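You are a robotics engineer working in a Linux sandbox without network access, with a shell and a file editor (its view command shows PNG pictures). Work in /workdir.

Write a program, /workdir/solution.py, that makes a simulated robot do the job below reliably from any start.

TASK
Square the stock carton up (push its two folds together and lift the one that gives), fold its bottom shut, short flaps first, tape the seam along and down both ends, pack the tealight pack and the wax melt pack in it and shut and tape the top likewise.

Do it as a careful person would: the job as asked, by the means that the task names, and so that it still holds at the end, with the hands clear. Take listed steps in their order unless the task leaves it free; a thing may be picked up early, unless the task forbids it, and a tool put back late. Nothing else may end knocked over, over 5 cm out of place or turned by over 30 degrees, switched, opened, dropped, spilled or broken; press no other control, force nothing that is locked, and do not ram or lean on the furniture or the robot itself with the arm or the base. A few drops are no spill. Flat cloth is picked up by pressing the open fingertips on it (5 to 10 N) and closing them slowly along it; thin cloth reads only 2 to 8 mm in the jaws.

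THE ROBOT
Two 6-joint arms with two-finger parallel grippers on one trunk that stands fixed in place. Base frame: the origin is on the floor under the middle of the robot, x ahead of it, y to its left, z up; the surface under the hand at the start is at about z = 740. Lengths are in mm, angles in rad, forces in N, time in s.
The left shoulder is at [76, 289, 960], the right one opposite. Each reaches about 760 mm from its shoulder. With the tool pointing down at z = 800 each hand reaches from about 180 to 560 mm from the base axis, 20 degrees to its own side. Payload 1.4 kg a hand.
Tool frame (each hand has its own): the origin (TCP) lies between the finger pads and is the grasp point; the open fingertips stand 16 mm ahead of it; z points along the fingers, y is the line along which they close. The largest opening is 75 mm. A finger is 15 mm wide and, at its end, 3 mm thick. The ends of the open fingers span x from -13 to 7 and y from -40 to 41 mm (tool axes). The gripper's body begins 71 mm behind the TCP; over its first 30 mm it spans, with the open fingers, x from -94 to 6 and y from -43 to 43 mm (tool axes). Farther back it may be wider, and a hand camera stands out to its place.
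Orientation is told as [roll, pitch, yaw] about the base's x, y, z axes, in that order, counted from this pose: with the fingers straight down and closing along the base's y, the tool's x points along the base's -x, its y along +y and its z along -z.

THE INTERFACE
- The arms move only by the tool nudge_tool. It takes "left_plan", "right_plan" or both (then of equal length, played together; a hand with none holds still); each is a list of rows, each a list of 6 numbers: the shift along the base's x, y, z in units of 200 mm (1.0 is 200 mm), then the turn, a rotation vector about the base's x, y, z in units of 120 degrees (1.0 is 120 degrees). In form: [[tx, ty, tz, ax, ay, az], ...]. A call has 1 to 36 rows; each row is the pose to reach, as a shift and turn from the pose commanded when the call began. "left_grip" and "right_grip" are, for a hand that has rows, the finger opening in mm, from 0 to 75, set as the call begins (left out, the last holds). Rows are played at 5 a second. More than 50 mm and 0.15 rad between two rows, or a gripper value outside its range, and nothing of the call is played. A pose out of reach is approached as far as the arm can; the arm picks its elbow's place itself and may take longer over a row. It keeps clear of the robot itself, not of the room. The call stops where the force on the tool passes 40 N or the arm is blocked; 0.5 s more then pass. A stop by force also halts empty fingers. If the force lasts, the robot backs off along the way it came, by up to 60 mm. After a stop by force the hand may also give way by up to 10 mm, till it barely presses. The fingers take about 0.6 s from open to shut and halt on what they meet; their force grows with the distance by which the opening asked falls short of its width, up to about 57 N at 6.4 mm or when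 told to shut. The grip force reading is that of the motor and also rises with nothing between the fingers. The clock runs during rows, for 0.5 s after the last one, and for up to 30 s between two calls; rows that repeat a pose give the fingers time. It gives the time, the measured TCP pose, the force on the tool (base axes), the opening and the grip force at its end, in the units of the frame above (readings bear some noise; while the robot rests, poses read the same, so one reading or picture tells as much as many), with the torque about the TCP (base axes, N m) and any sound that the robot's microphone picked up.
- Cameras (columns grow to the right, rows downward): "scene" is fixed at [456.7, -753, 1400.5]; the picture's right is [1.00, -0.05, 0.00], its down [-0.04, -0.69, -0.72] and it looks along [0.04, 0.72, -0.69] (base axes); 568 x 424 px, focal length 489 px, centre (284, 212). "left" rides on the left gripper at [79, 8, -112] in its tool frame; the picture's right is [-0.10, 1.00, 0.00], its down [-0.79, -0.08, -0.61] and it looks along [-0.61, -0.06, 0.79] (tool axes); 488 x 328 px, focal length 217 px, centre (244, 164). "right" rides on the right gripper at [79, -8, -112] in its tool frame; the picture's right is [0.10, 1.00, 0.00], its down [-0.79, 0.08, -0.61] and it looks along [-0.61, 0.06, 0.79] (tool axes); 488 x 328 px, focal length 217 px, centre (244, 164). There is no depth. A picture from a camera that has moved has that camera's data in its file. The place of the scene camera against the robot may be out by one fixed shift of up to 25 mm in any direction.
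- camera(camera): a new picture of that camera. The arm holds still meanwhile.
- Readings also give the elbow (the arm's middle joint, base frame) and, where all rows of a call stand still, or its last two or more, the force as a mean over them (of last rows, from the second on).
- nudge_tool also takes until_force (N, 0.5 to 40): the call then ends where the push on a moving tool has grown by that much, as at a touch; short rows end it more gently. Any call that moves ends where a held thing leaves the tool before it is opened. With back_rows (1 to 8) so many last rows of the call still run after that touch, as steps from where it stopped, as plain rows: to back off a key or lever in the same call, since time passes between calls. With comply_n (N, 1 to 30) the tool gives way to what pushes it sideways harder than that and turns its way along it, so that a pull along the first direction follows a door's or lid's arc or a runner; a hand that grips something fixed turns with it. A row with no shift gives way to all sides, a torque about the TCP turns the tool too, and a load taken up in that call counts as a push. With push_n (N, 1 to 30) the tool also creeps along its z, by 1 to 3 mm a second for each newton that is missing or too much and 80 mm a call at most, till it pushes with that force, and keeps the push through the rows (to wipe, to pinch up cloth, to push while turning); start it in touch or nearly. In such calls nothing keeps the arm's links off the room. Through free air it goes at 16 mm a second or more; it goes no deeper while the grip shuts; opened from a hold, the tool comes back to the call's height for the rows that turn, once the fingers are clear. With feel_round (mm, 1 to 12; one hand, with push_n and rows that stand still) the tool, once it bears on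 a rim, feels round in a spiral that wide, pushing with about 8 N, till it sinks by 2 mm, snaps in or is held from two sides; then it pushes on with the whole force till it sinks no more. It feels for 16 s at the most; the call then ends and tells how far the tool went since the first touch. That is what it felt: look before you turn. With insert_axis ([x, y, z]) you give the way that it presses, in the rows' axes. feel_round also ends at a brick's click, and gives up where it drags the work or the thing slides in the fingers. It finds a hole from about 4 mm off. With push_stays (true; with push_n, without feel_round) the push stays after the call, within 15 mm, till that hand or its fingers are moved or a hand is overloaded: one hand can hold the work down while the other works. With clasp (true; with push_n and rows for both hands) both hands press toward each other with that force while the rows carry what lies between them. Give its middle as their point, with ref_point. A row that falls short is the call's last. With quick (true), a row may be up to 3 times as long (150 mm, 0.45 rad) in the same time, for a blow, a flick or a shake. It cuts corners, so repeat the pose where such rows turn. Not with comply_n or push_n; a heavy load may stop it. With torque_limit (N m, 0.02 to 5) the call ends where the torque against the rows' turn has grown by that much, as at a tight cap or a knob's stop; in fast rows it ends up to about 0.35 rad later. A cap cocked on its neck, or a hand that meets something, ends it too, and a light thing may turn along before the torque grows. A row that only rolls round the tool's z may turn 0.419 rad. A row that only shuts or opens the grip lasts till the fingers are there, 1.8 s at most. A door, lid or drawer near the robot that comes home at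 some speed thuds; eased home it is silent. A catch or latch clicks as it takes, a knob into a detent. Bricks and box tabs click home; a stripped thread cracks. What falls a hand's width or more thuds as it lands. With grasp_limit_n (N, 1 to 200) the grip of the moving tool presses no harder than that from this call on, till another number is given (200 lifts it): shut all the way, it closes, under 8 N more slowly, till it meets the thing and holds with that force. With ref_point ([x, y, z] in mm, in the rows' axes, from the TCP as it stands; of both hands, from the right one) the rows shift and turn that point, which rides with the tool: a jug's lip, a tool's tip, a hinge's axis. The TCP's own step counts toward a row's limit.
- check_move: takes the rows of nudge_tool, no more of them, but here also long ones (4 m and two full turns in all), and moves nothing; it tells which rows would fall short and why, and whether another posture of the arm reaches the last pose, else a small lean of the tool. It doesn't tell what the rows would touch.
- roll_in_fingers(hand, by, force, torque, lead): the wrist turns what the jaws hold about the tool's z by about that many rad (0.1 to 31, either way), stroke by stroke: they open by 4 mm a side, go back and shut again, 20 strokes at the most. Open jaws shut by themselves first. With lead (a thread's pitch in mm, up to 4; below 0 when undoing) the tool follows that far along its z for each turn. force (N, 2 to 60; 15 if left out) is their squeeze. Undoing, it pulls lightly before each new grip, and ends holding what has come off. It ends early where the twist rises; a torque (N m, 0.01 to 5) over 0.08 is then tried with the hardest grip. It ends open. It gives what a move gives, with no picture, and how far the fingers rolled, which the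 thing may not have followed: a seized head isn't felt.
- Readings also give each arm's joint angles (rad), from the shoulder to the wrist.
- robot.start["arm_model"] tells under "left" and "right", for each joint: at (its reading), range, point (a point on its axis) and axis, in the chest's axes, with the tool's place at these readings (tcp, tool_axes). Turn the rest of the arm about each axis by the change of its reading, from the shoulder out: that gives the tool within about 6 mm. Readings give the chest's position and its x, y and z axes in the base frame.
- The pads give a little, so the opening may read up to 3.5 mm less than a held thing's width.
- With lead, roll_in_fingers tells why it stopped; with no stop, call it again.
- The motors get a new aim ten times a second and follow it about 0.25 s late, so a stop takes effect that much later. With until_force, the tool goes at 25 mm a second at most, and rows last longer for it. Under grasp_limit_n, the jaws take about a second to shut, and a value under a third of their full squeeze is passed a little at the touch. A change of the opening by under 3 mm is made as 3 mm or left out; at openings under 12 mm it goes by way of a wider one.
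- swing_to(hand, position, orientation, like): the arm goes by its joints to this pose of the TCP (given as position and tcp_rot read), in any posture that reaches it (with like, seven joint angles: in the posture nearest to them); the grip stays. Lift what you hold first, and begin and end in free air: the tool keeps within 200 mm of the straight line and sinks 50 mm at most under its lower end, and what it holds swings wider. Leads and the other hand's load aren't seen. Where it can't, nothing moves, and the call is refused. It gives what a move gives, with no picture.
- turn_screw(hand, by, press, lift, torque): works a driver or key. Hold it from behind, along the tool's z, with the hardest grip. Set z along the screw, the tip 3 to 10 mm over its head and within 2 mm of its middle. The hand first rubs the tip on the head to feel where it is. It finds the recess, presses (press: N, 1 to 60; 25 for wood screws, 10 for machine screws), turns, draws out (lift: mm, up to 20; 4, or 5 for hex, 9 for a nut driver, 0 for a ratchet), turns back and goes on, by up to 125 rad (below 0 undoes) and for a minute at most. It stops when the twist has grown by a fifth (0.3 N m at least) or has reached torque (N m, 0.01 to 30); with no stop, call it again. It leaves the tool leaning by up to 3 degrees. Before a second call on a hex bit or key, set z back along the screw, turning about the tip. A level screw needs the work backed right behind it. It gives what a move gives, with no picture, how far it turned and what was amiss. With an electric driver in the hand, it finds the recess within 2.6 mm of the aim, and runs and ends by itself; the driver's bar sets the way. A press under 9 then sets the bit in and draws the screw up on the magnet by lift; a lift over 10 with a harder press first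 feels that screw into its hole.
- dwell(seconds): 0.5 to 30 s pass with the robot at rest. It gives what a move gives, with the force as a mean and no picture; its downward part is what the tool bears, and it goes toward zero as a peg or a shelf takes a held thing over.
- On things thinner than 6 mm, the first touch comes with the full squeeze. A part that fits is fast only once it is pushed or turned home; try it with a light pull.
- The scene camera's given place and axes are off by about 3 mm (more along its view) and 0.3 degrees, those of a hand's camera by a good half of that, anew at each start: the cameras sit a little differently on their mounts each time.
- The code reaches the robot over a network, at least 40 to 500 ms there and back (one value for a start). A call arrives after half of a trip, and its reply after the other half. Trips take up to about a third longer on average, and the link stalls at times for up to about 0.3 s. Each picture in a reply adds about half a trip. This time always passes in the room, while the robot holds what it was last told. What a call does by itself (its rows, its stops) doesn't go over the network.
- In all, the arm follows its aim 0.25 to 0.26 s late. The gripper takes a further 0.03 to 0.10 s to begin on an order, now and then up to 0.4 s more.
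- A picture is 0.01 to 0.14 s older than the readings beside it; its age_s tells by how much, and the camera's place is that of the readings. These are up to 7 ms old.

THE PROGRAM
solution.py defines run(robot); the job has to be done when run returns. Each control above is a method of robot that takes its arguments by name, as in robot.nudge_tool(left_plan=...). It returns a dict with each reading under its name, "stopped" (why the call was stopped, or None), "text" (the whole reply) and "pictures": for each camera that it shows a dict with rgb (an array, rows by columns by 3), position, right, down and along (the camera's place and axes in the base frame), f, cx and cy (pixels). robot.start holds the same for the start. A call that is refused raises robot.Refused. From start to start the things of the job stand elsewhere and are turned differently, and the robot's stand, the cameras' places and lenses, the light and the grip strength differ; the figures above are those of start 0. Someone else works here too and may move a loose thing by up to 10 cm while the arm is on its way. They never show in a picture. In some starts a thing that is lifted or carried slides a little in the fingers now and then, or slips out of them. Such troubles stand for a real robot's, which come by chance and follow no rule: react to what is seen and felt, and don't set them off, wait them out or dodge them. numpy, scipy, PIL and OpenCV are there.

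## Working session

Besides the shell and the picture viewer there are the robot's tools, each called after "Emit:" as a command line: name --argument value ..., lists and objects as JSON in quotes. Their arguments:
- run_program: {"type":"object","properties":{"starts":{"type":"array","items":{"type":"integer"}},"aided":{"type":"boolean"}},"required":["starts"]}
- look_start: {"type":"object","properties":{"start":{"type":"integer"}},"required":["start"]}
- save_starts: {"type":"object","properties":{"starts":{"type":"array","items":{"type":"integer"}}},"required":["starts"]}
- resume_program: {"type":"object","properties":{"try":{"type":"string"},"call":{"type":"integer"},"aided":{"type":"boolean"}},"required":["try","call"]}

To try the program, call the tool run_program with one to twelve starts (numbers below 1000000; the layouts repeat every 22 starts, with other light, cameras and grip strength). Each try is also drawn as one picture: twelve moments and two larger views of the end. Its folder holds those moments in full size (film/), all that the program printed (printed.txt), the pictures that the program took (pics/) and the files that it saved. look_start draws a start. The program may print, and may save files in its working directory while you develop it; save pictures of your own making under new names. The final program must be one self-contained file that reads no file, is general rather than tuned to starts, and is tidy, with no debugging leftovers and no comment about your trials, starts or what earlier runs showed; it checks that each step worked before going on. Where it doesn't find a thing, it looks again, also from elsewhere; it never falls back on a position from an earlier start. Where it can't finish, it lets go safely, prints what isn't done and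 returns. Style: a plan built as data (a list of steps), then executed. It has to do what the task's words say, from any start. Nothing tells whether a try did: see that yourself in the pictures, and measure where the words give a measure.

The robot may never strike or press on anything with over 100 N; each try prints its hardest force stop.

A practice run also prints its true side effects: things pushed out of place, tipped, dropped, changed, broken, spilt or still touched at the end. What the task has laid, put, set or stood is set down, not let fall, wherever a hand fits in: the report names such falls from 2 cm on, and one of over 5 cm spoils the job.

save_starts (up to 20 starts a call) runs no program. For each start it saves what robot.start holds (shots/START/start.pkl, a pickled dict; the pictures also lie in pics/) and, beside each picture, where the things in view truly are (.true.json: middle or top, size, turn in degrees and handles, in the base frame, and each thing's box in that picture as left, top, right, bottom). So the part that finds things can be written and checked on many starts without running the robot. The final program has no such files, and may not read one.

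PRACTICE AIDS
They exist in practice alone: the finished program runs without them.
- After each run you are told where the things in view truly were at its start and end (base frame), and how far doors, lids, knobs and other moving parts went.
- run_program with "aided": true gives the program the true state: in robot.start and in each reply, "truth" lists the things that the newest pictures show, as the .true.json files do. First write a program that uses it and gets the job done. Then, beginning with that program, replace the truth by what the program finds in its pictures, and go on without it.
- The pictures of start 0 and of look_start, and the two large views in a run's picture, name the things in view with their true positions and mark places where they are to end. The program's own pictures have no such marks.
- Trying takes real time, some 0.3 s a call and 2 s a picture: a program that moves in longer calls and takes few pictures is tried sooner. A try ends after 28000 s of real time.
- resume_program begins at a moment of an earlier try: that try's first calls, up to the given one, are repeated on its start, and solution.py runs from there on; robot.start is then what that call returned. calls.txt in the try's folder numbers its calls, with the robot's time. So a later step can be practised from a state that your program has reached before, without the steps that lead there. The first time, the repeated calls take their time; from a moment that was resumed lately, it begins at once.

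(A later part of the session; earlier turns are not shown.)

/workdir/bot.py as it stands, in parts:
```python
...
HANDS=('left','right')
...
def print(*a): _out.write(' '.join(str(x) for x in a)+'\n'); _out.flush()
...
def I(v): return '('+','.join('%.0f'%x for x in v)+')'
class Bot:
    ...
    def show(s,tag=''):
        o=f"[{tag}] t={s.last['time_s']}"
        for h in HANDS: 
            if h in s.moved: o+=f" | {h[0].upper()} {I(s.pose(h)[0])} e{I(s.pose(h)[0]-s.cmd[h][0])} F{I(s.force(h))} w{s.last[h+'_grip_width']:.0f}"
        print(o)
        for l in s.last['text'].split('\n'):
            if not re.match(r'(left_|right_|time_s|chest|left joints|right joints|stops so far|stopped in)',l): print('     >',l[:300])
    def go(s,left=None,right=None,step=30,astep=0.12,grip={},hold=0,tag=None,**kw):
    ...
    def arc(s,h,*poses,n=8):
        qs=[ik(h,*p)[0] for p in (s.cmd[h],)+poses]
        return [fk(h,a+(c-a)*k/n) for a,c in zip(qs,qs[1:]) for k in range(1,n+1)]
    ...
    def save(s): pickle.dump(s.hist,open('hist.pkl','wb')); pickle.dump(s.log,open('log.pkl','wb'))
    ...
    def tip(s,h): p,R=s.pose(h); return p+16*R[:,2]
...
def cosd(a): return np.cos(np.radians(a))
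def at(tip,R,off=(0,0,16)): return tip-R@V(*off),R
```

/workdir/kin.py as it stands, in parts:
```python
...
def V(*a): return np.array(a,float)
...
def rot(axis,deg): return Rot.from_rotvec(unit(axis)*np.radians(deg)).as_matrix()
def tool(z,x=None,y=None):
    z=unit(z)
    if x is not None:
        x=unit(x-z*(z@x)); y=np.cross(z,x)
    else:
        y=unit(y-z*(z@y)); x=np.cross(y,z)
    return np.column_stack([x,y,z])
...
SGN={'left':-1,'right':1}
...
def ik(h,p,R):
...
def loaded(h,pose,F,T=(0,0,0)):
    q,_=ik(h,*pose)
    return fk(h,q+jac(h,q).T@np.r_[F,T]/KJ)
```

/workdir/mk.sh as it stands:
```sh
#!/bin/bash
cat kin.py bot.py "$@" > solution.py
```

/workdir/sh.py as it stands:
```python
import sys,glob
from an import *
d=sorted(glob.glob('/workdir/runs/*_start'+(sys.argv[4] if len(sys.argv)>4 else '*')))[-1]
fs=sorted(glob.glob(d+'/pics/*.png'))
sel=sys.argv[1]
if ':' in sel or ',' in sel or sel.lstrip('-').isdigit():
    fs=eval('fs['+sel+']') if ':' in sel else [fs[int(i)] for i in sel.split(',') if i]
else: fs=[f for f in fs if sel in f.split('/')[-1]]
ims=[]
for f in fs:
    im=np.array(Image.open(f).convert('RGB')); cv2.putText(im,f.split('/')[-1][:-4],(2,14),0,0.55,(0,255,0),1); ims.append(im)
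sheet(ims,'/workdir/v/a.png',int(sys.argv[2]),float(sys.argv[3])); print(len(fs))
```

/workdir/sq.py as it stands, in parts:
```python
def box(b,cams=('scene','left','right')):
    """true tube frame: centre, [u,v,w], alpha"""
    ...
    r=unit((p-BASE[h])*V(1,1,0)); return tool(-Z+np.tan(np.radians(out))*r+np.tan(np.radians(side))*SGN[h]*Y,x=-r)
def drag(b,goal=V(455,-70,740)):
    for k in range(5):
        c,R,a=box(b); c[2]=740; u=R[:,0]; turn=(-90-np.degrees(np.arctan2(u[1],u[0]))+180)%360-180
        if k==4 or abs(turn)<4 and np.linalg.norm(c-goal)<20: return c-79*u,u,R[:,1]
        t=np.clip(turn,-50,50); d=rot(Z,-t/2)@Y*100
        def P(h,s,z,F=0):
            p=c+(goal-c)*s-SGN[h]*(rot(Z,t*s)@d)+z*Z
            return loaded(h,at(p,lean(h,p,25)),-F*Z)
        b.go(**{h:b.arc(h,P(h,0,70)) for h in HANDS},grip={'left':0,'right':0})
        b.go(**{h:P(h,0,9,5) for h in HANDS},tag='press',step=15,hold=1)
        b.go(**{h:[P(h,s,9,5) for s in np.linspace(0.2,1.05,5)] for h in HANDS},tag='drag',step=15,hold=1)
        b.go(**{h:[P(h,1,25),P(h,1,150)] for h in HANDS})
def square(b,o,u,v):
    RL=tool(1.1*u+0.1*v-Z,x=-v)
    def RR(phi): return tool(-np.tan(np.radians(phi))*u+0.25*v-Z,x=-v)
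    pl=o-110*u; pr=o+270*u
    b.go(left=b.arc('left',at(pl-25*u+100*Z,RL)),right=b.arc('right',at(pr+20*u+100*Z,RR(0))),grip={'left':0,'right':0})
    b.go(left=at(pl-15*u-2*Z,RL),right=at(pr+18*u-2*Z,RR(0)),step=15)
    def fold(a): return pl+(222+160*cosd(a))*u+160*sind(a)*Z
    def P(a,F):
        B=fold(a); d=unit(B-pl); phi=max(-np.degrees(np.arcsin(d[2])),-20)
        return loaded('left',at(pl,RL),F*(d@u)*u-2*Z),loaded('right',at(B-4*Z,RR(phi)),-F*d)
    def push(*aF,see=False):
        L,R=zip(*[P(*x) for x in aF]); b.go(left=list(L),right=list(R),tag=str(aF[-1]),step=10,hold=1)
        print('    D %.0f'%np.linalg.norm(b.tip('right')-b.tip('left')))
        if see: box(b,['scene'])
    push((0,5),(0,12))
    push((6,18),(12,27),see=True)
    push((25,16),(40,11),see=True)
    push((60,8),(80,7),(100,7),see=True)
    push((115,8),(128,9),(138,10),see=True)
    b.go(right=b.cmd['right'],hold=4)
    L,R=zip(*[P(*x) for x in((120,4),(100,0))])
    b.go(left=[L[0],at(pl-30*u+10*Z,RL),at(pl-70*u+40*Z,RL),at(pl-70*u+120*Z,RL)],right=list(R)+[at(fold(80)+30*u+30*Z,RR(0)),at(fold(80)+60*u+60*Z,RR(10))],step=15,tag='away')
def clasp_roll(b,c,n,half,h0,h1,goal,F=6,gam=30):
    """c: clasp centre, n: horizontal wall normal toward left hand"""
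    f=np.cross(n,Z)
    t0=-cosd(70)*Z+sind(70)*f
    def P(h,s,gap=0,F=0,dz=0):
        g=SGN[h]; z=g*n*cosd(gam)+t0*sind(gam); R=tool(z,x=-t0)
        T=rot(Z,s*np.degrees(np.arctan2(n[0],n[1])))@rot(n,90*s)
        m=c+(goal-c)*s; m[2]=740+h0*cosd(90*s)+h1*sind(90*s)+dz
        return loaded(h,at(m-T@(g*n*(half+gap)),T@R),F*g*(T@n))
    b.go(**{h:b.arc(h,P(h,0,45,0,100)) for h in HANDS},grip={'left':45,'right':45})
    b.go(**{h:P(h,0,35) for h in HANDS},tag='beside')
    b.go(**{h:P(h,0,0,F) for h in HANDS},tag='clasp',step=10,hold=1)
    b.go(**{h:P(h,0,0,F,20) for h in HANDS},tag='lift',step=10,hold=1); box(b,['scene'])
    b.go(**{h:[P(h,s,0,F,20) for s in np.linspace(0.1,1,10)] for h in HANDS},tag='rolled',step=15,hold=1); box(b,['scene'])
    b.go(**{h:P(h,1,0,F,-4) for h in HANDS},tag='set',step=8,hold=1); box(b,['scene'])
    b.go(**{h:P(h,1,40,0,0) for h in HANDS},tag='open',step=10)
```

Emit:
run_program --starts '[9]' --aided true

```text
start 9: the program ran to its end; ended at 69 s after 46 calls; force stops 0; side effects: none; picture: runs/015_start9/film.png
truly, at the start (base frame, mm): stock carton middle [473.0, -70.0, 742.0], turned -90.0 degrees; tealight pack middle [422.0, 255.0, 760.0], turned 95.0 degrees; stock carton inside top [428.0, -70.0, 823.0], turned -90.0 degrees; wax melt pack middle [617.0, 223.0, 758.0], turned -167.0 degrees; blue tape gun middle [502.0, -491.0, 769.0], turned 10.0 degrees; stock carton back bottom flap middle [382.0, -230.0, 751.0], turned to 0.0 degrees (shut 90.0, open 0.0); stock carton back wall middle [473.0, -230.0, 751.0], turned to 178.0 degrees (shut 90.0, open 0.0); stock carton back top flap middle [564.0, -230.0, 751.0], turned to 0.0 degrees (shut 90.0, open 0.0)
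truly, at the end (base frame, mm): stock carton middle [429.0, 33.0, 742.0], turned -96.0 degrees; tealight pack middle [421.0, 255.0, 760.0], turned 94.0 degrees; wax melt pack middle [617.0, 223.0, 758.0], turned -167.0 degrees; stock carton left wall middle [438.0, 123.0, 821.0], turned to 74.2 degrees (shut 90.0, open 0.0); stock carton right top flap middle [503.0, -108.0, 820.0], turned to 0.4 degrees (shut 90.0, open 0.0); stock carton right wall middle [416.0, -99.0, 820.0], turned to 74.2 degrees (shut 90.0, open 0.0); stock carton left bottom flap middle [351.0, 132.0, 821.0], turned to 0.0 degrees (shut 90.0, open 0.0); stock carton left top flap middle [525.0, 114.0, 821.0], turned to 1.3 degrees (shut 90.0, open 0.0); stock carton back top flap middle [516.0, -19.0, 900.0], turned to -0.9 degrees (shut 90.0, open 0.0); stock carton back wall middle [425.0, -10.0, 899.0], turned to 105.8 degrees (shut 90.0, open 0.0); stock carton right bottom flap middle [329.0, -91.0, 820.0], turned to 0.0 degrees (shut 90.0, open 0.0); stock carton back bottom flap middle [334.0, -1.0, 899.0], turned to 0.1 degrees (shut 90.0, open 0.0); stock carton front bottom flap middle [338.0, 43.0, 742.0], turned to 1.1 degrees (shut 90.0, open 0.0); stock carton front top flap middle [520.0, 24.0, 742.0], turned to 1.0 degrees (shut 90.0, open 0.0); blue tape gun middle [502.0, -491.0, 769.0], turned 10.0 degrees; carton leaflet middle [867.0, -150.0, 873.0], turned -90.0 degrees
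truly, parts that move: stock carton back bottom flap turns from 90 (shut) to 0 (open) degrees: 0 at the start, 0 to 0.1 on the way, 0.1 at the end; stock carton back wall turns from 90 (shut) to 0 (open) degrees: 178 at the start, 45 to 178 on the way, 105.8 at the end; stock carton back top flap turns from 90 (shut) to 0 (open) degrees: 0 at the start, -1.4 to 0 on the way, -0.9 at the end; stock carton left wall turns from 90 (shut) to 0 (open) degrees: 2 at the start, 2 to 135 on the way, 74.2 at the end; stock carton left bottom flap turns from 90 (shut) to 0 (open) degrees: 0 at the start, 0 to 0 on the way, 0 at the end; stock carton left top flap turns from 90 (shut) to 0 (open) degrees: 0 at the start, -0.3 to 4.1 on the way, 1.3 at the end; stock carton front bottom flap turns from 90 (shut) to 0 (open) degrees: 0 at the start, 0 to 1.2 on the way, 1.1 at the end; stock carton front top flap turns from 90 (shut) to 0 (open) degrees: 0 at the start, 0 to 1 on the way, 1 at the end
```

```bash
cd /workdir && ./last.sh | cut -c1-220
```

```text
/workdir/runs/015_start9
  box (473,-150,747) u (0,-100,-0) v (100,0,-0) a 2.0 n 4 err 0.1 
[press] t=8.4 | L (460,-36,763) e(8,-3,23) F(0,2,6) w0 | R (454,-252,769) e(6,1,20) F(-2,-1,10) w0
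[drag] t=11.2 | L (450,25,763) e(17,-24,17) F(3,-5,4) w0 | R (453,-186,770) e(23,-12,20) F(-2,-4,7) w0
  box (466,-91,746) u (6,-100,0) v (100,6,0) a 2.0 n 9 err 0.5 
[press] t=17.9 | L (449,22,764) e(8,-3,20) F(-0,2,8) w0 | R (452,-194,768) e(7,3,19) F(-3,-1,12) w0
[drag] t=19.7 | L (451,26,763) e(15,-20,18) F(3,-4,4) w0 | R (450,-189,770) e(23,-12,20) F(3,-2,9) w0
  box (467,-86,746) u (1,-100,0) v (100,1,-0) a 2.0 n 8 err 0.8 
[(0, 12)] t=30.2 | L (467,118,760) e(15,37,-3) F(0,13,4) w0 | R (466,-273,758) e(4,-54,1) F(-4,-12,3) w0
    D 378
[(12, 27)] t=33.1 | L (468,114,760) e(33,76,-29) F(-0,26,4) w0 | R (453,-266,774) e(2,-126,-22) F(-2,-27,-0) w0
    D 369
  box (462,-85,755) u (-4,-100,-0) v (100,-4,-1) a 7.4 n 9 err 0.8 
[(40, 11)] t=35.6 | L (471,118,759) e(18,33,-1) F(-3,11,5) w0 | R (455,-239,851) e(-12,-58,7) F(-1,-12,4) w0
    D 360
  box (463,-69,792) u (-4,-100,-0) v (100,-4,0) a 37.2 n 9 err 0.8 
[(100, 7)] t=39.8 | L (472,118,759) e(14,17,8) F(-2,8,6) w0 | R (460,-65,896) e(-3,-15,5) F(-8,-8,-2) w0
    D 220
  box (465,23,822) u (-5,-100,-1) v (100,-5,0) a 111.3 n 11 err 0.8 
  !! out of reach (138, 10) right 2 of 14 4 [0.68, 1.27, 0.25, 1.58, 1.89, 0.64] [0.7, 1.25, 0.3, 1.54, 1.89, 0.66]
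[(138, 10)] t=43.4 | L (473,120,759) e(16,24,5) F(4,9,1) w0 | R (469,-28,878) e(31,-61,55) F(-2,-14,15) w0
    D 183
  box (467,26,815) u (-7,-99,-9) v (100,-7,-1) a 135.0 n 11 err 0.4 lt=4
  !! out of reach away right 2 of 24 4 [0.7, 1.25, 0.32, 1.56, 1.93, 0.66] [0.69, 1.27, 0.24, 1.62, 1.94, 0.65]
[away] t=50.5 | L (459,182,864) e(-4,-3,-6) F(-3,-2,-2) w0 | R (462,-208,963) e(-2,1,-10) F(-3,0,-3) w0
  box (452,-19,823) u (-11,-99,-0) v (99,-11,0) a 88.3 n 11 err 0.7 
[beside] t=56.5 | L (461,145,830) e(-1,2,4) F(-4,1,5) w45 | R (423,-182,829) e(-3,-2,3) F(-2,-1,4) w44
[clasp] t=58.3 | L (462,113,831) e(14,17,3) F(1,8,2) w45 | R (430,-147,830) e(7,-14,2) F(-2,-7,3) w45
[lift] t=59.7 | L (460,113,841) e(12,17,-6) F(3,7,-4) w45 | R (430,-148,842) e(7,-15,-6) F(0,-6,-4) w44
  box (460,-24,834) u (-10,-99,1) v (99,-10,-1) a 88.0 n 11 err 0.6 
[rolled] t=64.7 | L (453,112,922) e(4,-3,19) F(-5,-1,4) w45 | R (448,-121,900) e(-1,-6,-2) F(-4,-1,0) w44
  box (426,7,854) u (-10,-95,30) v (99,-10,0) a 58.0 n 11 err 0.7 
[set] t=66.2 | L (451,113,888) e(2,-1,10) F(0,-0,2) w45 | R (450,-120,880) e(1,-5,1) F(-2,-1,1) w44
  box (422,4,852) u (-13,-94,31) v (99,-13,-0) a 52.4 n 11 err 0.7 
[open] t=68.3 | L (451,166,882) e(-2,-2,3) F(-4,-2,-0) w45 | R (452,-164,883) e(-0,3,4) F(-8,4,1) w44
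  box (427,12,820) u (-10,-100,-0) v (100,-10,-0) a 74.2 n 12 err 0.6 
```

```bash
cd /workdir
cat > /tmp/r1.py <<'E'
import sys; sys.path.insert(0,'/workdir')
from kin import *
np.set_printoptions(precision=2,suppress=True,linewidth=200)
sind=lambda a:np.sin(np.radians(a)); cosd=lambda a:np.cos(np.radians(a))
def m(h,cx,cy,zz,ph,gam,sx,yaw,half=113):
    g=SGN[h]; T=rot(Z,yaw); n=T@Y
    t=T@(-cosd(ph)*Z+sind(ph)*X); z=g*n*cosd(gam)+t*sind(gam); R=tool(z,x=sx*t)
    p=V(cx,cy,zz)-g*half*n-16*z
    return min(ik(h,p,R)[1],ik(h,*loaded(h,(p,R),7*g*n))[1],ik(h,p-30*g*n,R)[1])
for h,gam,sx,yaw in(('left',25,-1,0),('left',25,1,0),('left',25,-1,20),('left',25,1,20),('right',30,1,0)):
  for cy in(-60,-120):
    print(h,gam,sx,yaw,cy)
    for cx in(440,490): print('   ',cx,np.array([m(h,cx,cy,830,ph,gam,sx,yaw) for ph in(-30,-20,-10,50,60,70,80)]),np.array([m(h,cx,cy,890,ph,gam,sx,yaw) for ph in(-30,-20,-10,50,60,70,80)]))
E
python /tmp/r1.py
```

```text
left 25 -1 0 -60
    440 [ 0.12  0.1   0.1   0.28  0.33  0.14 -0.03] [0.12 0.1  0.1  0.28 0.33 0.32 0.13]
    490 [0.16 0.15 0.15 0.3  0.34 0.33 0.15] [0.16 0.15 0.15 0.3  0.34 0.39 0.29]
left 25 -1 0 -120
    440 [-0.27 -0.25 -0.21  0.16  0.24  0.14 -0.02] [-0.27 -0.25 -0.21  0.16  0.24  0.31  0.14]
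    490 [-0.18 -0.17 -0.14  0.19  0.26  0.32  0.16] [-0.18 -0.17 -0.14  0.19  0.26  0.33  0.3 ]
left 25 1 0 -60
    440 [ 0.27  0.32  0.36  0.41  0.16 -0.08 -0.31] [ 0.27  0.32  0.36  0.54  0.43  0.18 -0.08]
    490 [ 0.22  0.31  0.35  0.57  0.34  0.11 -0.1 ] [0.04 0.31 0.35 0.57 0.56 0.32 0.09]
left 25 1 0 -120
    440 [ 0.31  0.37  0.43  0.38  0.17 -0.04 -0.25] [ 0.31  0.37  0.43  0.6   0.42  0.2  -0.03]
    490 [ 0.3   0.35  0.41  0.54  0.34  0.13 -0.06] [0.25 0.35 0.41 0.71 0.54 0.34 0.12]
left 25 -1 20 -60
    440 [-0.89 -0.77 -0.67 -0.12 -0.27 -0.41 -0.54] [-0.89 -0.77 -0.67 -0.    0.01 -0.16 -0.31]
    490 [-0.84 -0.73 -0.62  0.02 -0.04 -0.18 -0.31] [-0.84 -0.73 -0.62  0.02  0.13  0.03 -0.11]
left 25 -1 20 -120
    440 [-1.06 -0.97 -0.83 -0.07 -0.2  -0.32 -0.44] [-1.06 -0.97 -0.83 -0.07  0.05 -0.09 -0.23]
    490 [-1.05 -0.91 -0.78 -0.04 -0.   -0.12 -0.24] [-1.05 -0.91 -0.78 -0.04  0.09  0.07 -0.06]
left 25 1 20 -60
    440 [ 0.45  0.54  0.63 -0.02 -0.26 -0.48 -0.67] [ 0.45  0.54  0.64  0.22  0.15 -0.13 -0.39]
    490 [ 0.44  0.52  0.61  0.16 -0.06 -0.26 -0.44] [ 0.44  0.52  0.61  0.4   0.26  0.03 -0.2 ]
left 25 1 20 -120
    440 [ 0.57  0.67  0.69  0.1  -0.1  -0.28 -0.45] [ 0.57  0.67  0.75  0.37  0.23  0.01 -0.21]
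    490 [ 0.53  0.63  0.73  0.23  0.05 -0.12 -0.29] [ 0.53  0.63  0.73  0.5   0.32  0.12 -0.07]
right 30 1 0 -60
    440 [-0.1   0.14  0.31  0.27  0.3   0.05 -0.31] [-0.27 -0.04  0.18  0.27  0.3   0.34 -0.04]
    490 [-0.51 -0.08  0.22  0.31  0.34  0.24 -0.1 ] [-0.62 -0.28  0.03  0.31  0.34  0.37  0.12]
right 30 1 0 -120
    440 [-0.32 -0.09  0.06 -0.22 -0.2  -0.12 -0.07] [-0.49 -0.27 -0.07 -0.22 -0.2  -0.12  0.1 ]
    490 [-0.62 -0.38 -0.05 -0.08 -0.04  0.06  0.07] [-0.73 -0.64 -0.24 -0.08 -0.04  0.06  0.18]
```

```bash
cd /workdir && python - <<'E'
s=open('sq.py').read()
i=s.index('def clasp_roll')
s=s[:i]+'''def clasp_roll(b,c,n,h0,h1,goal,yaw=0,F=7,gam=27,half=113.5):
    """c: clasp centre, n: horizontal wall normal toward left hand"""
    f=np.cross(n,Z); t0=-cosd(60)*Z+sind(60)*f; turn=yaw+np.degrees(np.arctan2(n[0],n[1]))
    def P(h,s,gap=0,F=0,dz=0):
        g=SGN[h]; T=rot(Z,s*turn)
        R=rot(n,90*s)@tool(-n*cosd(gam)+t0*sind(gam),x=t0) if h=='left' else tool(n+0.35*f-0.8*Z,x=-Z)
        m=c+(goal-c)*s; m[2]=740+h0*cosd(90*s)+h1*sind(90*s)+dz
        return loaded(h,at(m-T@(g*n*(half+gap)),T@R),F*g*(T@n))
    b.go(**{h:b.arc(h,P(h,0,45,0,100)) for h in HANDS},grip={'left':55,'right':0})
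    b.go(**{h:P(h,0,30) for h in HANDS},tag='beside')
    b.go(**{h:P(h,0,0,F) for h in HANDS},tag='clasp',step=10,hold=1)
    b.go(**{h:P(h,0,0,F,25) for h in HANDS},tag='lift',step=10,hold=1); box(b,['scene'])
    b.go(**{h:[P(h,s,0,F,25) for s in np.linspace(0.1,1,10)] for h in HANDS},tag='rolled',step=15,hold=1); box(b,['scene'])
    b.go(**{h:P(h,1,0,F,-8) for h in HANDS},tag='set',step=8,hold=1); box(b,['scene'])
    b.go(**{h:P(h,1,40,0,0) for h in HANDS},tag='open',step=10)
'''
s=s.replace('goal=V(455,-70,740)','goal=V(465,-130,740)').replace('phi=max(-np.degrees(np.arcsin(d[2])),-20)','phi=np.interp(a,[0,45,90,135],[0,-18,-18,0])').replace(',see=True','')
open('sq.py','w').write(s)
E
cat > e2.py <<'E'
def run(robot):
    b=Bot(robot)
    square(b,*drag(b)); c,R,a=box(b)
    clasp_roll(b,c,-R[:,0],83.5,131,V(460,-80,0)); box(b)
    b.save()
E
./mk.sh sq.py e2.py; python dry.py 9 2>&1 | tail -8 | cut -c1-200
```

```text
dry ok
```

Emit:
run_program --starts '[9]' --aided true

```text
start 9: the program ran to its end; ended at 62 s after 35 calls; force stops 0; side effects: wk carton back is still touched; picture: runs/016_start9/film.png
truly, at the start (base frame, mm): stock carton middle [473.0, -70.0, 742.0], turned -90.0 degrees; tealight pack middle [422.0, 255.0, 760.0], turned 95.0 degrees; stock carton inside top [428.0, -70.0, 823.0], turned -90.0 degrees; wax melt pack middle [617.0, 223.0, 758.0], turned -167.0 degrees; blue tape gun middle [502.0, -491.0, 769.0], turned 10.0 degrees; stock carton back bottom flap middle [382.0, -230.0, 751.0], turned to 0.0 degrees (shut 90.0, open 0.0); stock carton back wall middle [473.0, -230.0, 751.0], turned to 178.0 degrees (shut 90.0, open 0.0); stock carton back top flap middle [564.0, -230.0, 751.0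], turned to 0.0 degrees (shut 90.0, open 0.0)
truly, at the end (base frame, mm): stock carton middle [446.0, -105.0, 742.0], turned -85.0 degrees; tealight pack middle [422.0, 255.0, 760.0], turned 95.0 degrees; stock carton inside top [401.0, -109.0, 823.0], turned -85.0 degrees; stock carton back wall middle [455.0, -207.0, 869.0], turned to 129.6 degrees (shut 90.0, open 0.0); stock carton right wall middle [460.0, -267.0, 804.0], turned to 50.4 degrees (shut 90.0, open 0.0); stock carton back bottom flap middle [364.0, -215.0, 869.0], turned to 0.1 degrees (shut 90.0, open 0.0); stock carton back top flap middle [546.0, -199.0, 869.0], turned to -0.2 degrees (shut 90.0, open 0.0); stock carton right bottom flap middle [373.0, -275.0, 804.0], turned to -0.0 degrees (shut 90.0, open 0.0); stock carton right top flap middle [547.0, -259.0, 804.0], turned to 0.0 degrees (shut 90.0, open 0.0); stock carton left wall middle [440.0, -45.0, 807.0], turned to 50.4 degrees (shut 90.0, open 0.0); stock carton left top flap middle [527.0, -38.0, 806.0], turned to 1.2 degrees (shut 90.0, open 0.0); stock carton left bottom flap middle [353.0, -53.0, 807.0], turned to 0.0 degrees (shut 90.0, open 0.0); stock carton front bottom flap middle [355.0, -114.0, 742.0], turned to 1.0 degrees (shut 90.0, open 0.0); stock carton front top flap middle [537.0, -97.0, 742.0], turned to 0.9 degrees (shut 90.0, open 0.0); blue tape gun middle [502.0, -491.0, 769.0], turned 10.0 degrees; carton leaflet middle [867.0, -150.0, 873.0], turned -90.0 degrees
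truly, parts that move: stock carton back bottom flap turns from 90 (shut) to 0 (open) degrees: 0 at the start, 0 to 0.1 on the way, 0.1 at the end; stock carton back wall turns from 90 (shut) to 0 (open) degrees: 178 at the start, 45 to 178 on the way, 129.6 at the end; stock carton back top flap turns from 90 (shut) to 0 (open) degrees: 0 at the start, -0.3 to 0 on the way, -0.2 at the end; stock carton left wall turns from 90 (shut) to 0 (open) degrees: 2 at the start, 2 to 135 on the way, 50.4 at the end; stock carton left bottom flap turns from 90 (shut) to 0 (open) degrees: 0 at the start, 0 to 0 on the way, 0 at the end; stock carton left top flap turns from 90 (shut) to 0 (open) degrees: 0 at the start, 0 to 2.7 on the way, 1.2 at the end; stock carton front bottom flap turns from 90 (shut) to 0 (open) degrees: 0 at the start, 0 to 1.3 on the way, 1 at the end; stock carton front top flap turns from 90 (shut) to 0 (open) degrees: 0 at the start, 0 to 0.9 on the way, 0.9 at the end
```

```bash
cd /workdir && ./last.sh | cut -c1-220 | tail -16; tail -3 runs/016*/calls.txt
```

```text
[(100, 7)] t=31.1 | L (472,58,758) e(9,19,6) F(-3,8,5) w0 | R (466,-129,898) e(-2,-12,4) F(-5,-5,-2) w0
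    D 223
[(138, 10)] t=34.3 | L (473,56,758) e(11,22,3) F(0,9,1) w0 | R (459,-94,880) e(0,-68,39) F(5,-8,18) w0
    D 183
[away] t=41.2 | L (465,124,861) e(-3,0,-9) F(-1,-1,-4) w0 | R (469,-269,967) e(-2,1,-6) F(-2,1,-2) w0
  box (457,-90,824) u (-9,-100,-0) v (100,-9,0) a 87.0 n 12 err 1.0 
[beside] t=48.6 | L (464,70,828) e(-1,2,1) F(-2,1,3) w54 | R (444,-247,838) e(4,-2,5) F(-0,-1,3) w0
[clasp] t=50.6 | L (461,40,832) e(16,26,-5) F(-3,10,3) w54 | R (444,-217,834) e(8,-28,-9) F(3,-10,-1) w0
[lift] t=52.1 | L (462,41,845) e(17,26,-17) F(1,6,-4) w54 | R (440,-217,852) e(3,-27,-16) F(-2,-6,-4) w0
  box (467,-93,830) u (-8,-100,-4) v (100,-8,-2) a 90.5 n 11 err 0.5 
[rolled] t=57.0 | L (456,26,914) e(-2,-0,1) F(-7,0,1) w54 | R (448,-181,920) e(1,-2,5) F(0,0,1) w0
  box (446,-113,823) u (9,-100,-0) v (100,9,-0) a 84.5 n 11 err 0.7 
[set] t=59.0 | L (460,25,887) e(1,-1,7) F(-1,0,2) w54 | R (449,-180,889) e(2,-1,7) F(1,-1,2) w0
  box (450,-153,808) u (9,-100,0) v (100,9,0) a 53.5 n 11 err 0.6 
[open] t=61.2 | L (462,85,882) e(-2,-3,4) F(-7,-1,-1) w54 | R (455,-241,884) e(-1,5,4) F(-7,3,0) w0
  box (450,-156,805) u (9,-100,-0) v (100,9,-0) a 50.4 n 12 err 0.7 
33 61.2 s camera
34 61.4 s camera
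35 61.6 s camera
```

```bash
cd /workdir && cat runs/016*/calls.txt | sed -n 18,30p | tr '\n' ';'; python - <<'E'
s=open('sq.py').read()
s=s.replace("""    b.go(**{h:[P(h,s,0,F,25) for s in np.linspace(0.1,1,10)] for h in HANDS},tag='rolled',step=15,hold=1); box(b,['scene'])""",
"""    for s in np.linspace(0.2,1,5): b.go(**{h:[P(h,s-0.1,0,F,25),P(h,s,0,F,25)] for h in HANDS},tag='rolled',step=15,hold=1); box(b,['scene','left'])""")
open('sq.py','w').write(s)
E
cat > e2.py <<'E'
def run(robot):
    b=Bot(robot,'016_start9')
    c,R,a=box(b)
    clasp_roll(b,c,-R[:,0],83.5,131,V(460,-80,0)); box(b)
    b.save()
E
./mk.sh sq.py e2.py
```

```text
18 35.9 s nudge_tool;19 41.2 s nudge_tool;20 41.2 s camera;21 41.4 s camera;22 41.6 s camera;23 47.2 s nudge_tool;24 48.6 s nudge_tool;25 50.6 s nudge_tool;26 52.1 s nudge_tool;27 52.2 s camera;28 57.0 s nudge_tool;29 57.1 s camera;30 59.0 s nudge_tool;
```

Emit:
resume_program --try "016_start9" --call 19 --aided true

```text
start 9: the program ran to its end; ended at 66 s after 29 calls; force stops 0; side effects: wk carton back is still touched; picture: runs/017_start9/film.png
truly, at the start (base frame, mm): stock carton middle [473.0, -70.0, 742.0], turned -90.0 degrees; tealight pack middle [422.0, 255.0, 760.0], turned 95.0 degrees; stock carton inside top [428.0, -70.0, 823.0], turned -90.0 degrees; wax melt pack middle [617.0, 223.0, 758.0], turned -167.0 degrees; blue tape gun middle [502.0, -491.0, 769.0], turned 10.0 degrees; stock carton back bottom flap middle [382.0, -230.0, 751.0], turned to 0.0 degrees (shut 90.0, open 0.0); stock carton back wall middle [473.0, -230.0, 751.0], turned to 178.0 degrees (shut 90.0, open 0.0); stock carton back top flap middle [564.0, -230.0, 751.0], turned to 0.0 degrees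 (shut 90.0, open 0.0)
truly, at the end (base frame, mm): stock carton middle [443.0, -108.0, 742.0], turned -85.0 degrees; tealight pack middle [422.0, 255.0, 760.0], turned 95.0 degrees; stock carton inside top [399.0, -112.0, 823.0], turned -85.0 degrees; stock carton back wall middle [452.0, -210.0, 869.0], turned to 129.5 degrees (shut 90.0, open 0.0); stock carton right wall middle [457.0, -270.0, 804.0], turned to 50.5 degrees (shut 90.0, open 0.0); stock carton back bottom flap middle [361.0, -217.0, 869.0], turned to 0.1 degrees (shut 90.0, open 0.0); stock carton back top flap middle [543.0, -202.0, 869.0], turned to -0.2 degrees (shut 90.0, open 0.0); stock carton right bottom flap middle [370.0, -277.0, 804.0], turned to -0.0 degrees (shut 90.0, open 0.0); stock carton right top flap middle [544.0, -263.0, 804.0], turned to 0.0 degrees (shut 90.0, open 0.0); stock carton left wall middle [438.0, -48.0, 807.0], turned to 50.5 degrees (shut 90.0, open 0.0); stock carton left top flap middle [525.0, -41.0, 806.0], turned to 1.2 degrees (shut 90.0, open 0.0); stock carton left bottom flap middle [351.0, -55.0, 807.0], turned to 0.0 degrees (shut 90.0, open 0.0); stock carton front bottom flap middle [352.0, -116.0, 743.0], turned to 1.1 degrees (shut 90.0, open 0.0); stock carton front top flap middle [534.0, -101.0, 742.0], turned to 1.0 degrees (shut 90.0, open 0.0); blue tape gun middle [502.0, -491.0, 769.0], turned 10.0 degrees; carton leaflet middle [867.0, -150.0, 873.0], turned -90.0 degrees
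truly, parts that move: stock carton back bottom flap turns from 90 (shut) to 0 (open) degrees: 0 at the start, 0 to 0.1 on the way, 0.1 at the end; stock carton back wall turns from 90 (shut) to 0 (open) degrees: 178 at the start, 45 to 178 on the way, 129.5 at the end; stock carton back top flap turns from 90 (shut) to 0 (open) degrees: 0 at the start, -0.3 to 0 on the way, -0.2 at the end; stock carton left wall turns from 90 (shut) to 0 (open) degrees: 2 at the start, 2 to 135 on the way, 50.5 at the end; stock carton left bottom flap turns from 90 (shut) to 0 (open) degrees: 0 at the start, 0 to 0 on the way, 0 at the end; stock carton left top flap turns from 90 (shut) to 0 (open) degrees: 0 at the start, 0 to 2.7 on the way, 1.2 at the end; stock carton front bottom flap turns from 90 (shut) to 0 (open) degrees: 0 at the start, 0 to 1.3 on the way, 1.1 at the end; stock carton front top flap turns from 90 (shut) to 0 (open) degrees: 0 at the start, 0 to 1 on the way, 1 at the end
```

```bash
cd /workdir && ./last.sh | cut -c1-220 | tail -19; python sh.py 4,5,7,9,11,13 3 0.8
```

```text
  box (457,-90,824) u (-9,-100,-0) v (100,-9,0) a 87.0 n 12 err 1.0 
[beside] t=48.4 | L (463,70,828) e(-2,2,1) F(-3,3,4) w54 | R (444,-246,839) e(4,-2,6) F(-1,-2,3) w0
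[clasp] t=50.5 | L (461,41,833) e(16,27,-4) F(-3,10,3) w54 | R (445,-217,835) e(8,-28,-8) F(2,-9,-0) w0
[lift] t=51.9 | L (462,41,843) e(17,27,-19) F(4,6,-6) w54 | R (440,-216,852) e(3,-27,-16) F(0,-8,-3) w0
  box (466,-93,830) u (-8,-100,-3) v (100,-8,-3) a 89.6 n 11 err 0.6 
[rolled] t=53.6 | L (460,42,881) e(13,25,-22) F(-2,6,-3) w54 | R (446,-216,888) e(8,-28,-17) F(-1,-7,-2) w0
  box (447,-90,824) u (-2,-100,-0) v (100,-2,0) a 89.8 n 11 err 0.7 
[rolled] t=55.5 | L (452,39,902) e(2,21,-27) F(-3,5,-4) w54 | R (449,-211,914) e(8,-26,-14) F(-1,-5,-2) w0
  box (443,-101,823) u (7,-100,-0) v (100,7,0) a 96.5 n 11 err 0.9 
[rolled] t=57.4 | L (452,23,940) e(-1,2,0) F(-6,1,-1) w54 | R (442,-186,934) e(-1,-3,-5) F(-3,1,-1) w0
  box (443,-113,824) u (8,-100,-0) v (100,8,-0) a 87.0 n 11 err 0.7 
[rolled] t=59.4 | L (454,23,936) e(-2,-1,2) F(-11,0,-2) w54 | R (442,-183,934) e(-2,-2,0) F(-4,1,-1) w0
  box (443,-113,824) u (8,-100,-0) v (100,8,-0) a 87.0 n 11 err 0.7 
[rolled] t=61.3 | L (456,26,916) e(-2,-0,3) F(-7,0,0) w54 | R (449,-181,920) e(2,-2,5) F(-1,-1,2) w0
  box (443,-116,824) u (8,-100,-0) v (100,8,-0) a 85.3 n 11 err 0.5 
[set] t=63.4 | L (460,25,887) e(1,-1,7) F(0,-1,1) w54 | R (451,-180,890) e(4,-1,9) F(1,-1,2) w0
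  box (447,-155,809) u (8,-100,-0) v (100,8,-0) a 54.3 n 11 err 0.9 
[open] t=65.5 | L (460,85,879) e(-3,-2,2) F(-6,-1,-0) w54 | R (455,-242,884) e(-1,4,4) F(-4,2,0) w0
  box (447,-159,805) u (8,-100,-0) v (100,8,-0) a 50.5 n 12 err 0.5 
6
```

View /workdir/v/a.png

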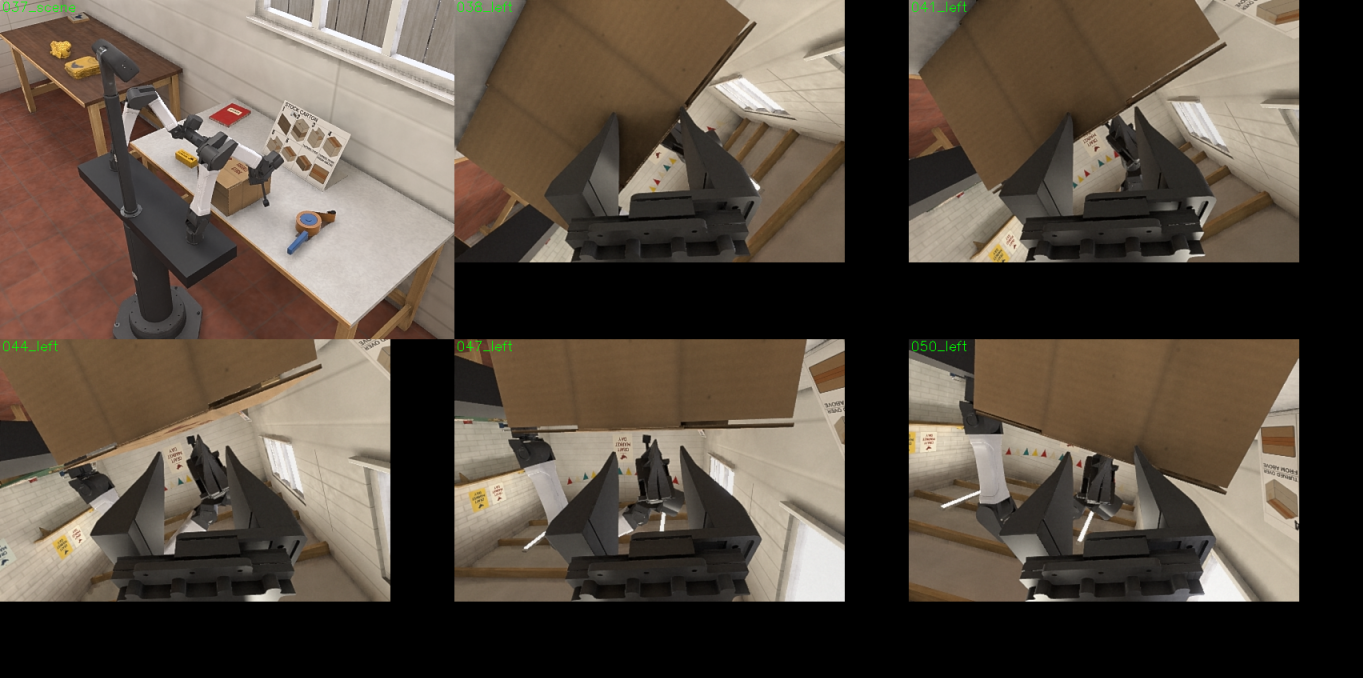

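```bash
cd /workdir && sed -i "s/box(b,\['scene','left'\])/box(b,['scene'])/; s/F,25)/F,40)/g" sq.py && sed -i 's/V(460,-80,0))/V(460,-80,0),F=15)/' e2.py && ./mk.sh sq.py e2.py; python dry.py runs/017_start9 2
```

```text
dry ok
```

Emit:
resume_program --try "016_start9" --call 19 --aided true

```text
start 9: the program ran to its end; ended at 67 s after 24 calls; force stops 0; side effects: wk carton back is still touched; wk carton left is still touched; picture: runs/018_start9/film.png
truly, at the start (base frame, mm): stock carton middle [473.0, -70.0, 742.0], turned -90.0 degrees; tealight pack middle [422.0, 255.0, 760.0], turned 95.0 degrees; stock carton inside top [428.0, -70.0, 823.0], turned -90.0 degrees; wax melt pack middle [617.0, 223.0, 758.0], turned -167.0 degrees; blue tape gun middle [502.0, -491.0, 769.0], turned 10.0 degrees; stock carton back bottom flap middle [382.0, -230.0, 751.0], turned to 0.0 degrees (shut 90.0, open 0.0); stock carton back wall middle [473.0, -230.0, 751.0], turned to 178.0 degrees (shut 90.0, open 0.0); stock carton back top flap middle [564.0, -230.0, 751.0], turned to 0.0 degrees (shut 90.0, open 0.0)
truly, at the end (base frame, mm): tealight pack middle [422.0, 255.0, 760.0], turned 95.0 degrees; stock carton inside top [420.0, 79.0, 823.0], turned -96.0 degrees; stock carton left wall middle [470.0, 126.0, 799.0], turned to 42.0 degrees (shut 90.0, open 0.0); stock carton back wall middle [453.0, -44.0, 853.0], turned to 138.0 degrees (shut 90.0, open 0.0); stock carton left bottom flap middle [383.0, 134.0, 799.0], turned to -0.0 degrees (shut 90.0, open 0.0); stock carton left top flap middle [557.0, 117.0, 798.0], turned to 1.0 degrees (shut 90.0, open 0.0); stock carton back bottom flap middle [362.0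, -35.0, 853.0], turned to 0.2 degrees (shut 90.0, open 0.0); stock carton back top flap middle [544.0, -53.0, 853.0], turned to -0.1 degrees (shut 90.0, open 0.0); stock carton front bottom flap middle [374.0, 83.0, 742.0], turned to 0.8 degrees (shut 90.0, open 0.0); stock carton right wall middle [447.0, -96.0, 796.0], turned to 42.0 degrees (shut 90.0, open 0.0); stock carton right top flap middle [534.0, -104.0, 796.0], turned to -0.0 degrees (shut 90.0, open 0.0); stock carton right bottom flap middle [360.0, -87.0, 796.0], turned to -0.0 degrees (shut 90.0, open 0.0); blue tape gun middle [502.0, -491.0, 769.0], turned 10.0 degrees; carton leaflet middle [867.0, -150.0, 873.0], turned -90.0 degrees
truly, parts that move: stock carton back bottom flap turns from 90 (shut) to 0 (open) degrees: 0 at the start, 0 to 0.2 on the way, 0.2 at the end; stock carton back wall turns from 90 (shut) to 0 (open) degrees: 178 at the start, 93 to 178 on the way, 138 at the end; stock carton back top flap turns from 90 (shut) to 0 (open) degrees: 0 at the start, -0.3 to 0 on the way, -0.1 at the end; stock carton left wall turns from 90 (shut) to 0 (open) degrees: 87 at the start, 38.8 to 87 on the way, 42 at the end; stock carton left bottom flap turns from 90 (shut) to 0 (open) degrees: 0 at the start, 0 to 0 on the way, -0 at the end; stock carton right wall turns from 90 (shut) to 0 (open) degrees: 87 at the start, 38.8 to 87 on the way, 42 at the end; stock carton right top flap turns from 90 (shut) to 0 (open) degrees: 0 at the start, 0 to 0 on the way, -0 at the end; stock carton right bottom flap turns from 90 (shut) to 0 (open) degrees: -0 at the start, -0 to -0 on the way, -0 at the end
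```

```bash
cd /workdir && ./last.sh | cut -c1-220 | tail -19
```

```text
  box (457,-90,824) u (-9,-100,-0) v (100,-9,-0) a 87.0 n 11 err 1.0 
[beside] t=48.4 | L (462,71,828) e(-2,3,0) F(-3,2,4) w54 | R (444,-246,839) e(4,-2,6) F(-1,-2,3) w0
[clasp] t=51.2 | L (456,38,834) e(33,48,-13) F(-4,19,4) w54 | R (450,-213,843) e(22,-51,-13) F(0,-17,0) w0
[lift] t=52.9 | L (450,38,842) e(27,47,-45) F(4,10,-10) w54 | R (447,-204,886) e(20,-42,-10) F(-2,-13,0) w0
  box (467,-88,863) u (-2,-94,33) v (100,-4,-6) a 66.3 n 11 err 0.8 
[rolled] t=54.6 | L (440,16,910) e(13,24,-21) F(-1,7,-3) w54 | R (440,-173,937) e(12,-13,5) F(-3,-5,2) w0
  box (468,-77,894) u (-1,-76,65) v (100,0,1) a 38.8 n 10 err 0.8 
[rolled] t=56.4 | L (435,-2,951) e(2,4,-8) F(-2,1,-4) w54 | R (428,-161,948) e(-2,-4,-8) F(-1,0,-3) w0
  box (466,-66,897) u (0,-73,69) v (100,0,0) a 40.8 n 10 err 0.7 
[rolled] t=58.1 | L (438,-3,970) e(-2,0,1) F(-8,1,-1) w54 | R (432,-159,961) e(0,-4,-5) F(-3,0,-2) w0
  box (450,-57,820) u (-19,-98,0) v (98,-19,-0) a 73.8 n 11 err 0.8 
[rolled] t=59.9 | L (443,-2,964) e(-3,-1,1) F(-6,0,-1) w54 | R (432,-156,963) e(-2,-3,1) F(-3,0,0) w0
  box (450,-57,820) u (-19,-98,0) v (98,-19,-0) a 73.8 n 11 err 0.8 
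[rolled] t=61.7 | L (448,2,942) e(-3,-0,2) F(-10,0,0) w54 | R (436,-153,946) e(1,-3,4) F(-0,0,1) w0
  box (450,-57,820) u (-19,-98,0) v (98,-19,-0) a 73.8 n 11 err 0.8 
[set] t=64.0 | L (453,-5,918) e(2,-7,25) F(-0,-1,5) w54 | R (441,-150,906) e(6,0,12) F(-0,-1,4) w0
  box (448,-66,817) u (-19,-98,0) v (98,-19,-0) a 66.3 n 10 err 0.9 
[open] t=66.8 | L (462,84,884) e(-1,-4,6) F(-10,-2,-0) w54 | R (454,-242,882) e(-2,3,2) F(-1,1,-0) w0
  box (459,15,797) u (-10,-99,0) v (99,-10,-0) a 42.0 n 10 err 0.9 
```

```bash
cd /workdir
python - <<'E'
s=open('sq.py').read()
i=s.index("    b.go(**{h:b.arc(h,P(h,0,45,0,100))")
s=s[:i]+'''    off={h:np.zeros(3) for h in HANDS}
    def step(s,F,dz,tries=3,tol=4):
        for k in range(tries):
            b.go(**{h:(P(h,s,0,F,dz)[0]+off[h],P(h,s,0,F,dz)[1]) for h in HANDS},step=12,hold=1)
            N=rot(Z,s*turn)@n; E={h:P(h,s,0,0,dz)[0]+16*P(h,s,0,0,dz)[1][:,2]-b.tip(h) for h in HANDS}
            gap=(E['right']-E['left'])@N
            for h in HANDS: E[h]-=N*(N@E[h]); off[h]+=0.7*E[h]
            if max(np.linalg.norm(e) for e in E.values())<tol: break
        b.show(f's{s:.2f} k{k} gap{gap:.0f} EL{I(E["left"])} ER{I(E["right"])}'); box(b,['scene'])
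    b.go(**{h:b.arc(h,P(h,0,45,0,100)) for h in HANDS},grip={'left':55,'right':0})
    b.go(**{h:P(h,0,30) for h in HANDS},tag='beside')
    step(0,4,0); step(0,F,0); step(0,F,10); step(0,F,25)
    for s in np.linspace(1/6,1,6): step(s,F,25)
    step(1,F,5,1); step(1,F,-10,1)
    b.go(**{h:P(h,1,40,0,0) for h in HANDS},tag='open',step=10)
'''
open('sq.py','w').write(s)
E
sed -i 's/F=15/F=11/' e2.py;  ./mk.sh sq.py e2.py; python dry.py runs/017_start9 2
```

```text
dry ok
```

Emit:
resume_program --try "016_start9" --call 19 --aided true

```text
start 9: the program ran to its end; ended at 85 s after 48 calls; force stops 0; side effects: wk carton back is still touched; wk carton left is still touched; picture: runs/019_start9/film.png
truly, at the start (base frame, mm): stock carton middle [473.0, -70.0, 742.0], turned -90.0 degrees; tealight pack middle [422.0, 255.0, 760.0], turned 95.0 degrees; stock carton inside top [428.0, -70.0, 823.0], turned -90.0 degrees; wax melt pack middle [617.0, 223.0, 758.0], turned -167.0 degrees; blue tape gun middle [502.0, -491.0, 769.0], turned 10.0 degrees; stock carton back bottom flap middle [382.0, -230.0, 751.0], turned to 0.0 degrees (shut 90.0, open 0.0); stock carton back wall middle [473.0, -230.0, 751.0], turned to 178.0 degrees (shut 90.0, open 0.0); stock carton back top flap middle [564.0, -230.0, 751.0], turned to 0.0 degrees (shut 90.0, open 0.0)
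truly, at the end (base frame, mm): tealight pack middle [422.0, 255.0, 760.0], turned 95.0 degrees; stock carton inside top [400.0, 76.0, 823.0], turned -86.0 degrees; stock carton left wall middle [441.0, 126.0, 793.0], turned to 36.6 degrees (shut 90.0, open 0.0); stock carton left top flap middle [529.0, 132.0, 792.0], turned to 1.0 degrees (shut 90.0, open 0.0); stock carton back wall middle [453.0, -49.0, 841.0], turned to 143.4 degrees (shut 90.0, open 0.0); stock carton left bottom flap middle [354.0, 120.0, 793.0], turned to -0.0 degrees (shut 90.0, open 0.0); stock carton back top flap middle [544.0, -43.0, 841.0], turned to -0.2 degrees (shut 90.0, open 0.0); stock carton front bottom flap middle [353.0, 73.0, 742.0], turned to 0.9 degrees (shut 90.0, open 0.0); stock carton back bottom flap middle [362.0, -55.0, 841.0], turned to 0.2 degrees (shut 90.0, open 0.0); stock carton right wall middle [456.0, -96.0, 790.0], turned to 36.6 degrees (shut 90.0, open 0.0); stock carton right bottom flap middle [369.0, -101.0, 790.0], turned to -0.0 degrees (shut 90.0, open 0.0); stock carton right top flap middle [543.0, -90.0, 790.0], turned to -0.0 degrees (shut 90.0, open 0.0); blue tape gun middle [502.0, -491.0, 769.0], turned 10.0 degrees; carton leaflet middle [867.0, -150.0, 873.0], turned -90.0 degrees
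truly, parts that move: stock carton back bottom flap turns from 90 (shut) to 0 (open) degrees: 0 at the start, 0 to 0.2 on the way, 0.2 at the end; stock carton back wall turns from 90 (shut) to 0 (open) degrees: 178 at the start, 92.5 to 178 on the way, 143.4 at the end; stock carton back top flap turns from 90 (shut) to 0 (open) degrees: 0 at the start, -0.3 to 0 on the way, -0.2 at the end; stock carton left wall turns from 90 (shut) to 0 (open) degrees: 87 at the start, 35.7 to 87.6 on the way, 36.6 at the end; stock carton left bottom flap turns from 90 (shut) to 0 (open) degrees: 0 at the start, 0 to 0 on the way, -0 at the end; stock carton right wall turns from 90 (shut) to 0 (open) degrees: 87 at the start, 35.7 to 87.5 on the way, 36.6 at the end; stock carton right top flap turns from 90 (shut) to 0 (open) degrees: 0 at the start, 0 to 0 on the way, -0 at the end; stock carton right bottom flap turns from 90 (shut) to 0 (open) degrees: -0 at the start, -0 to -0 on the way, -0 at the end
```

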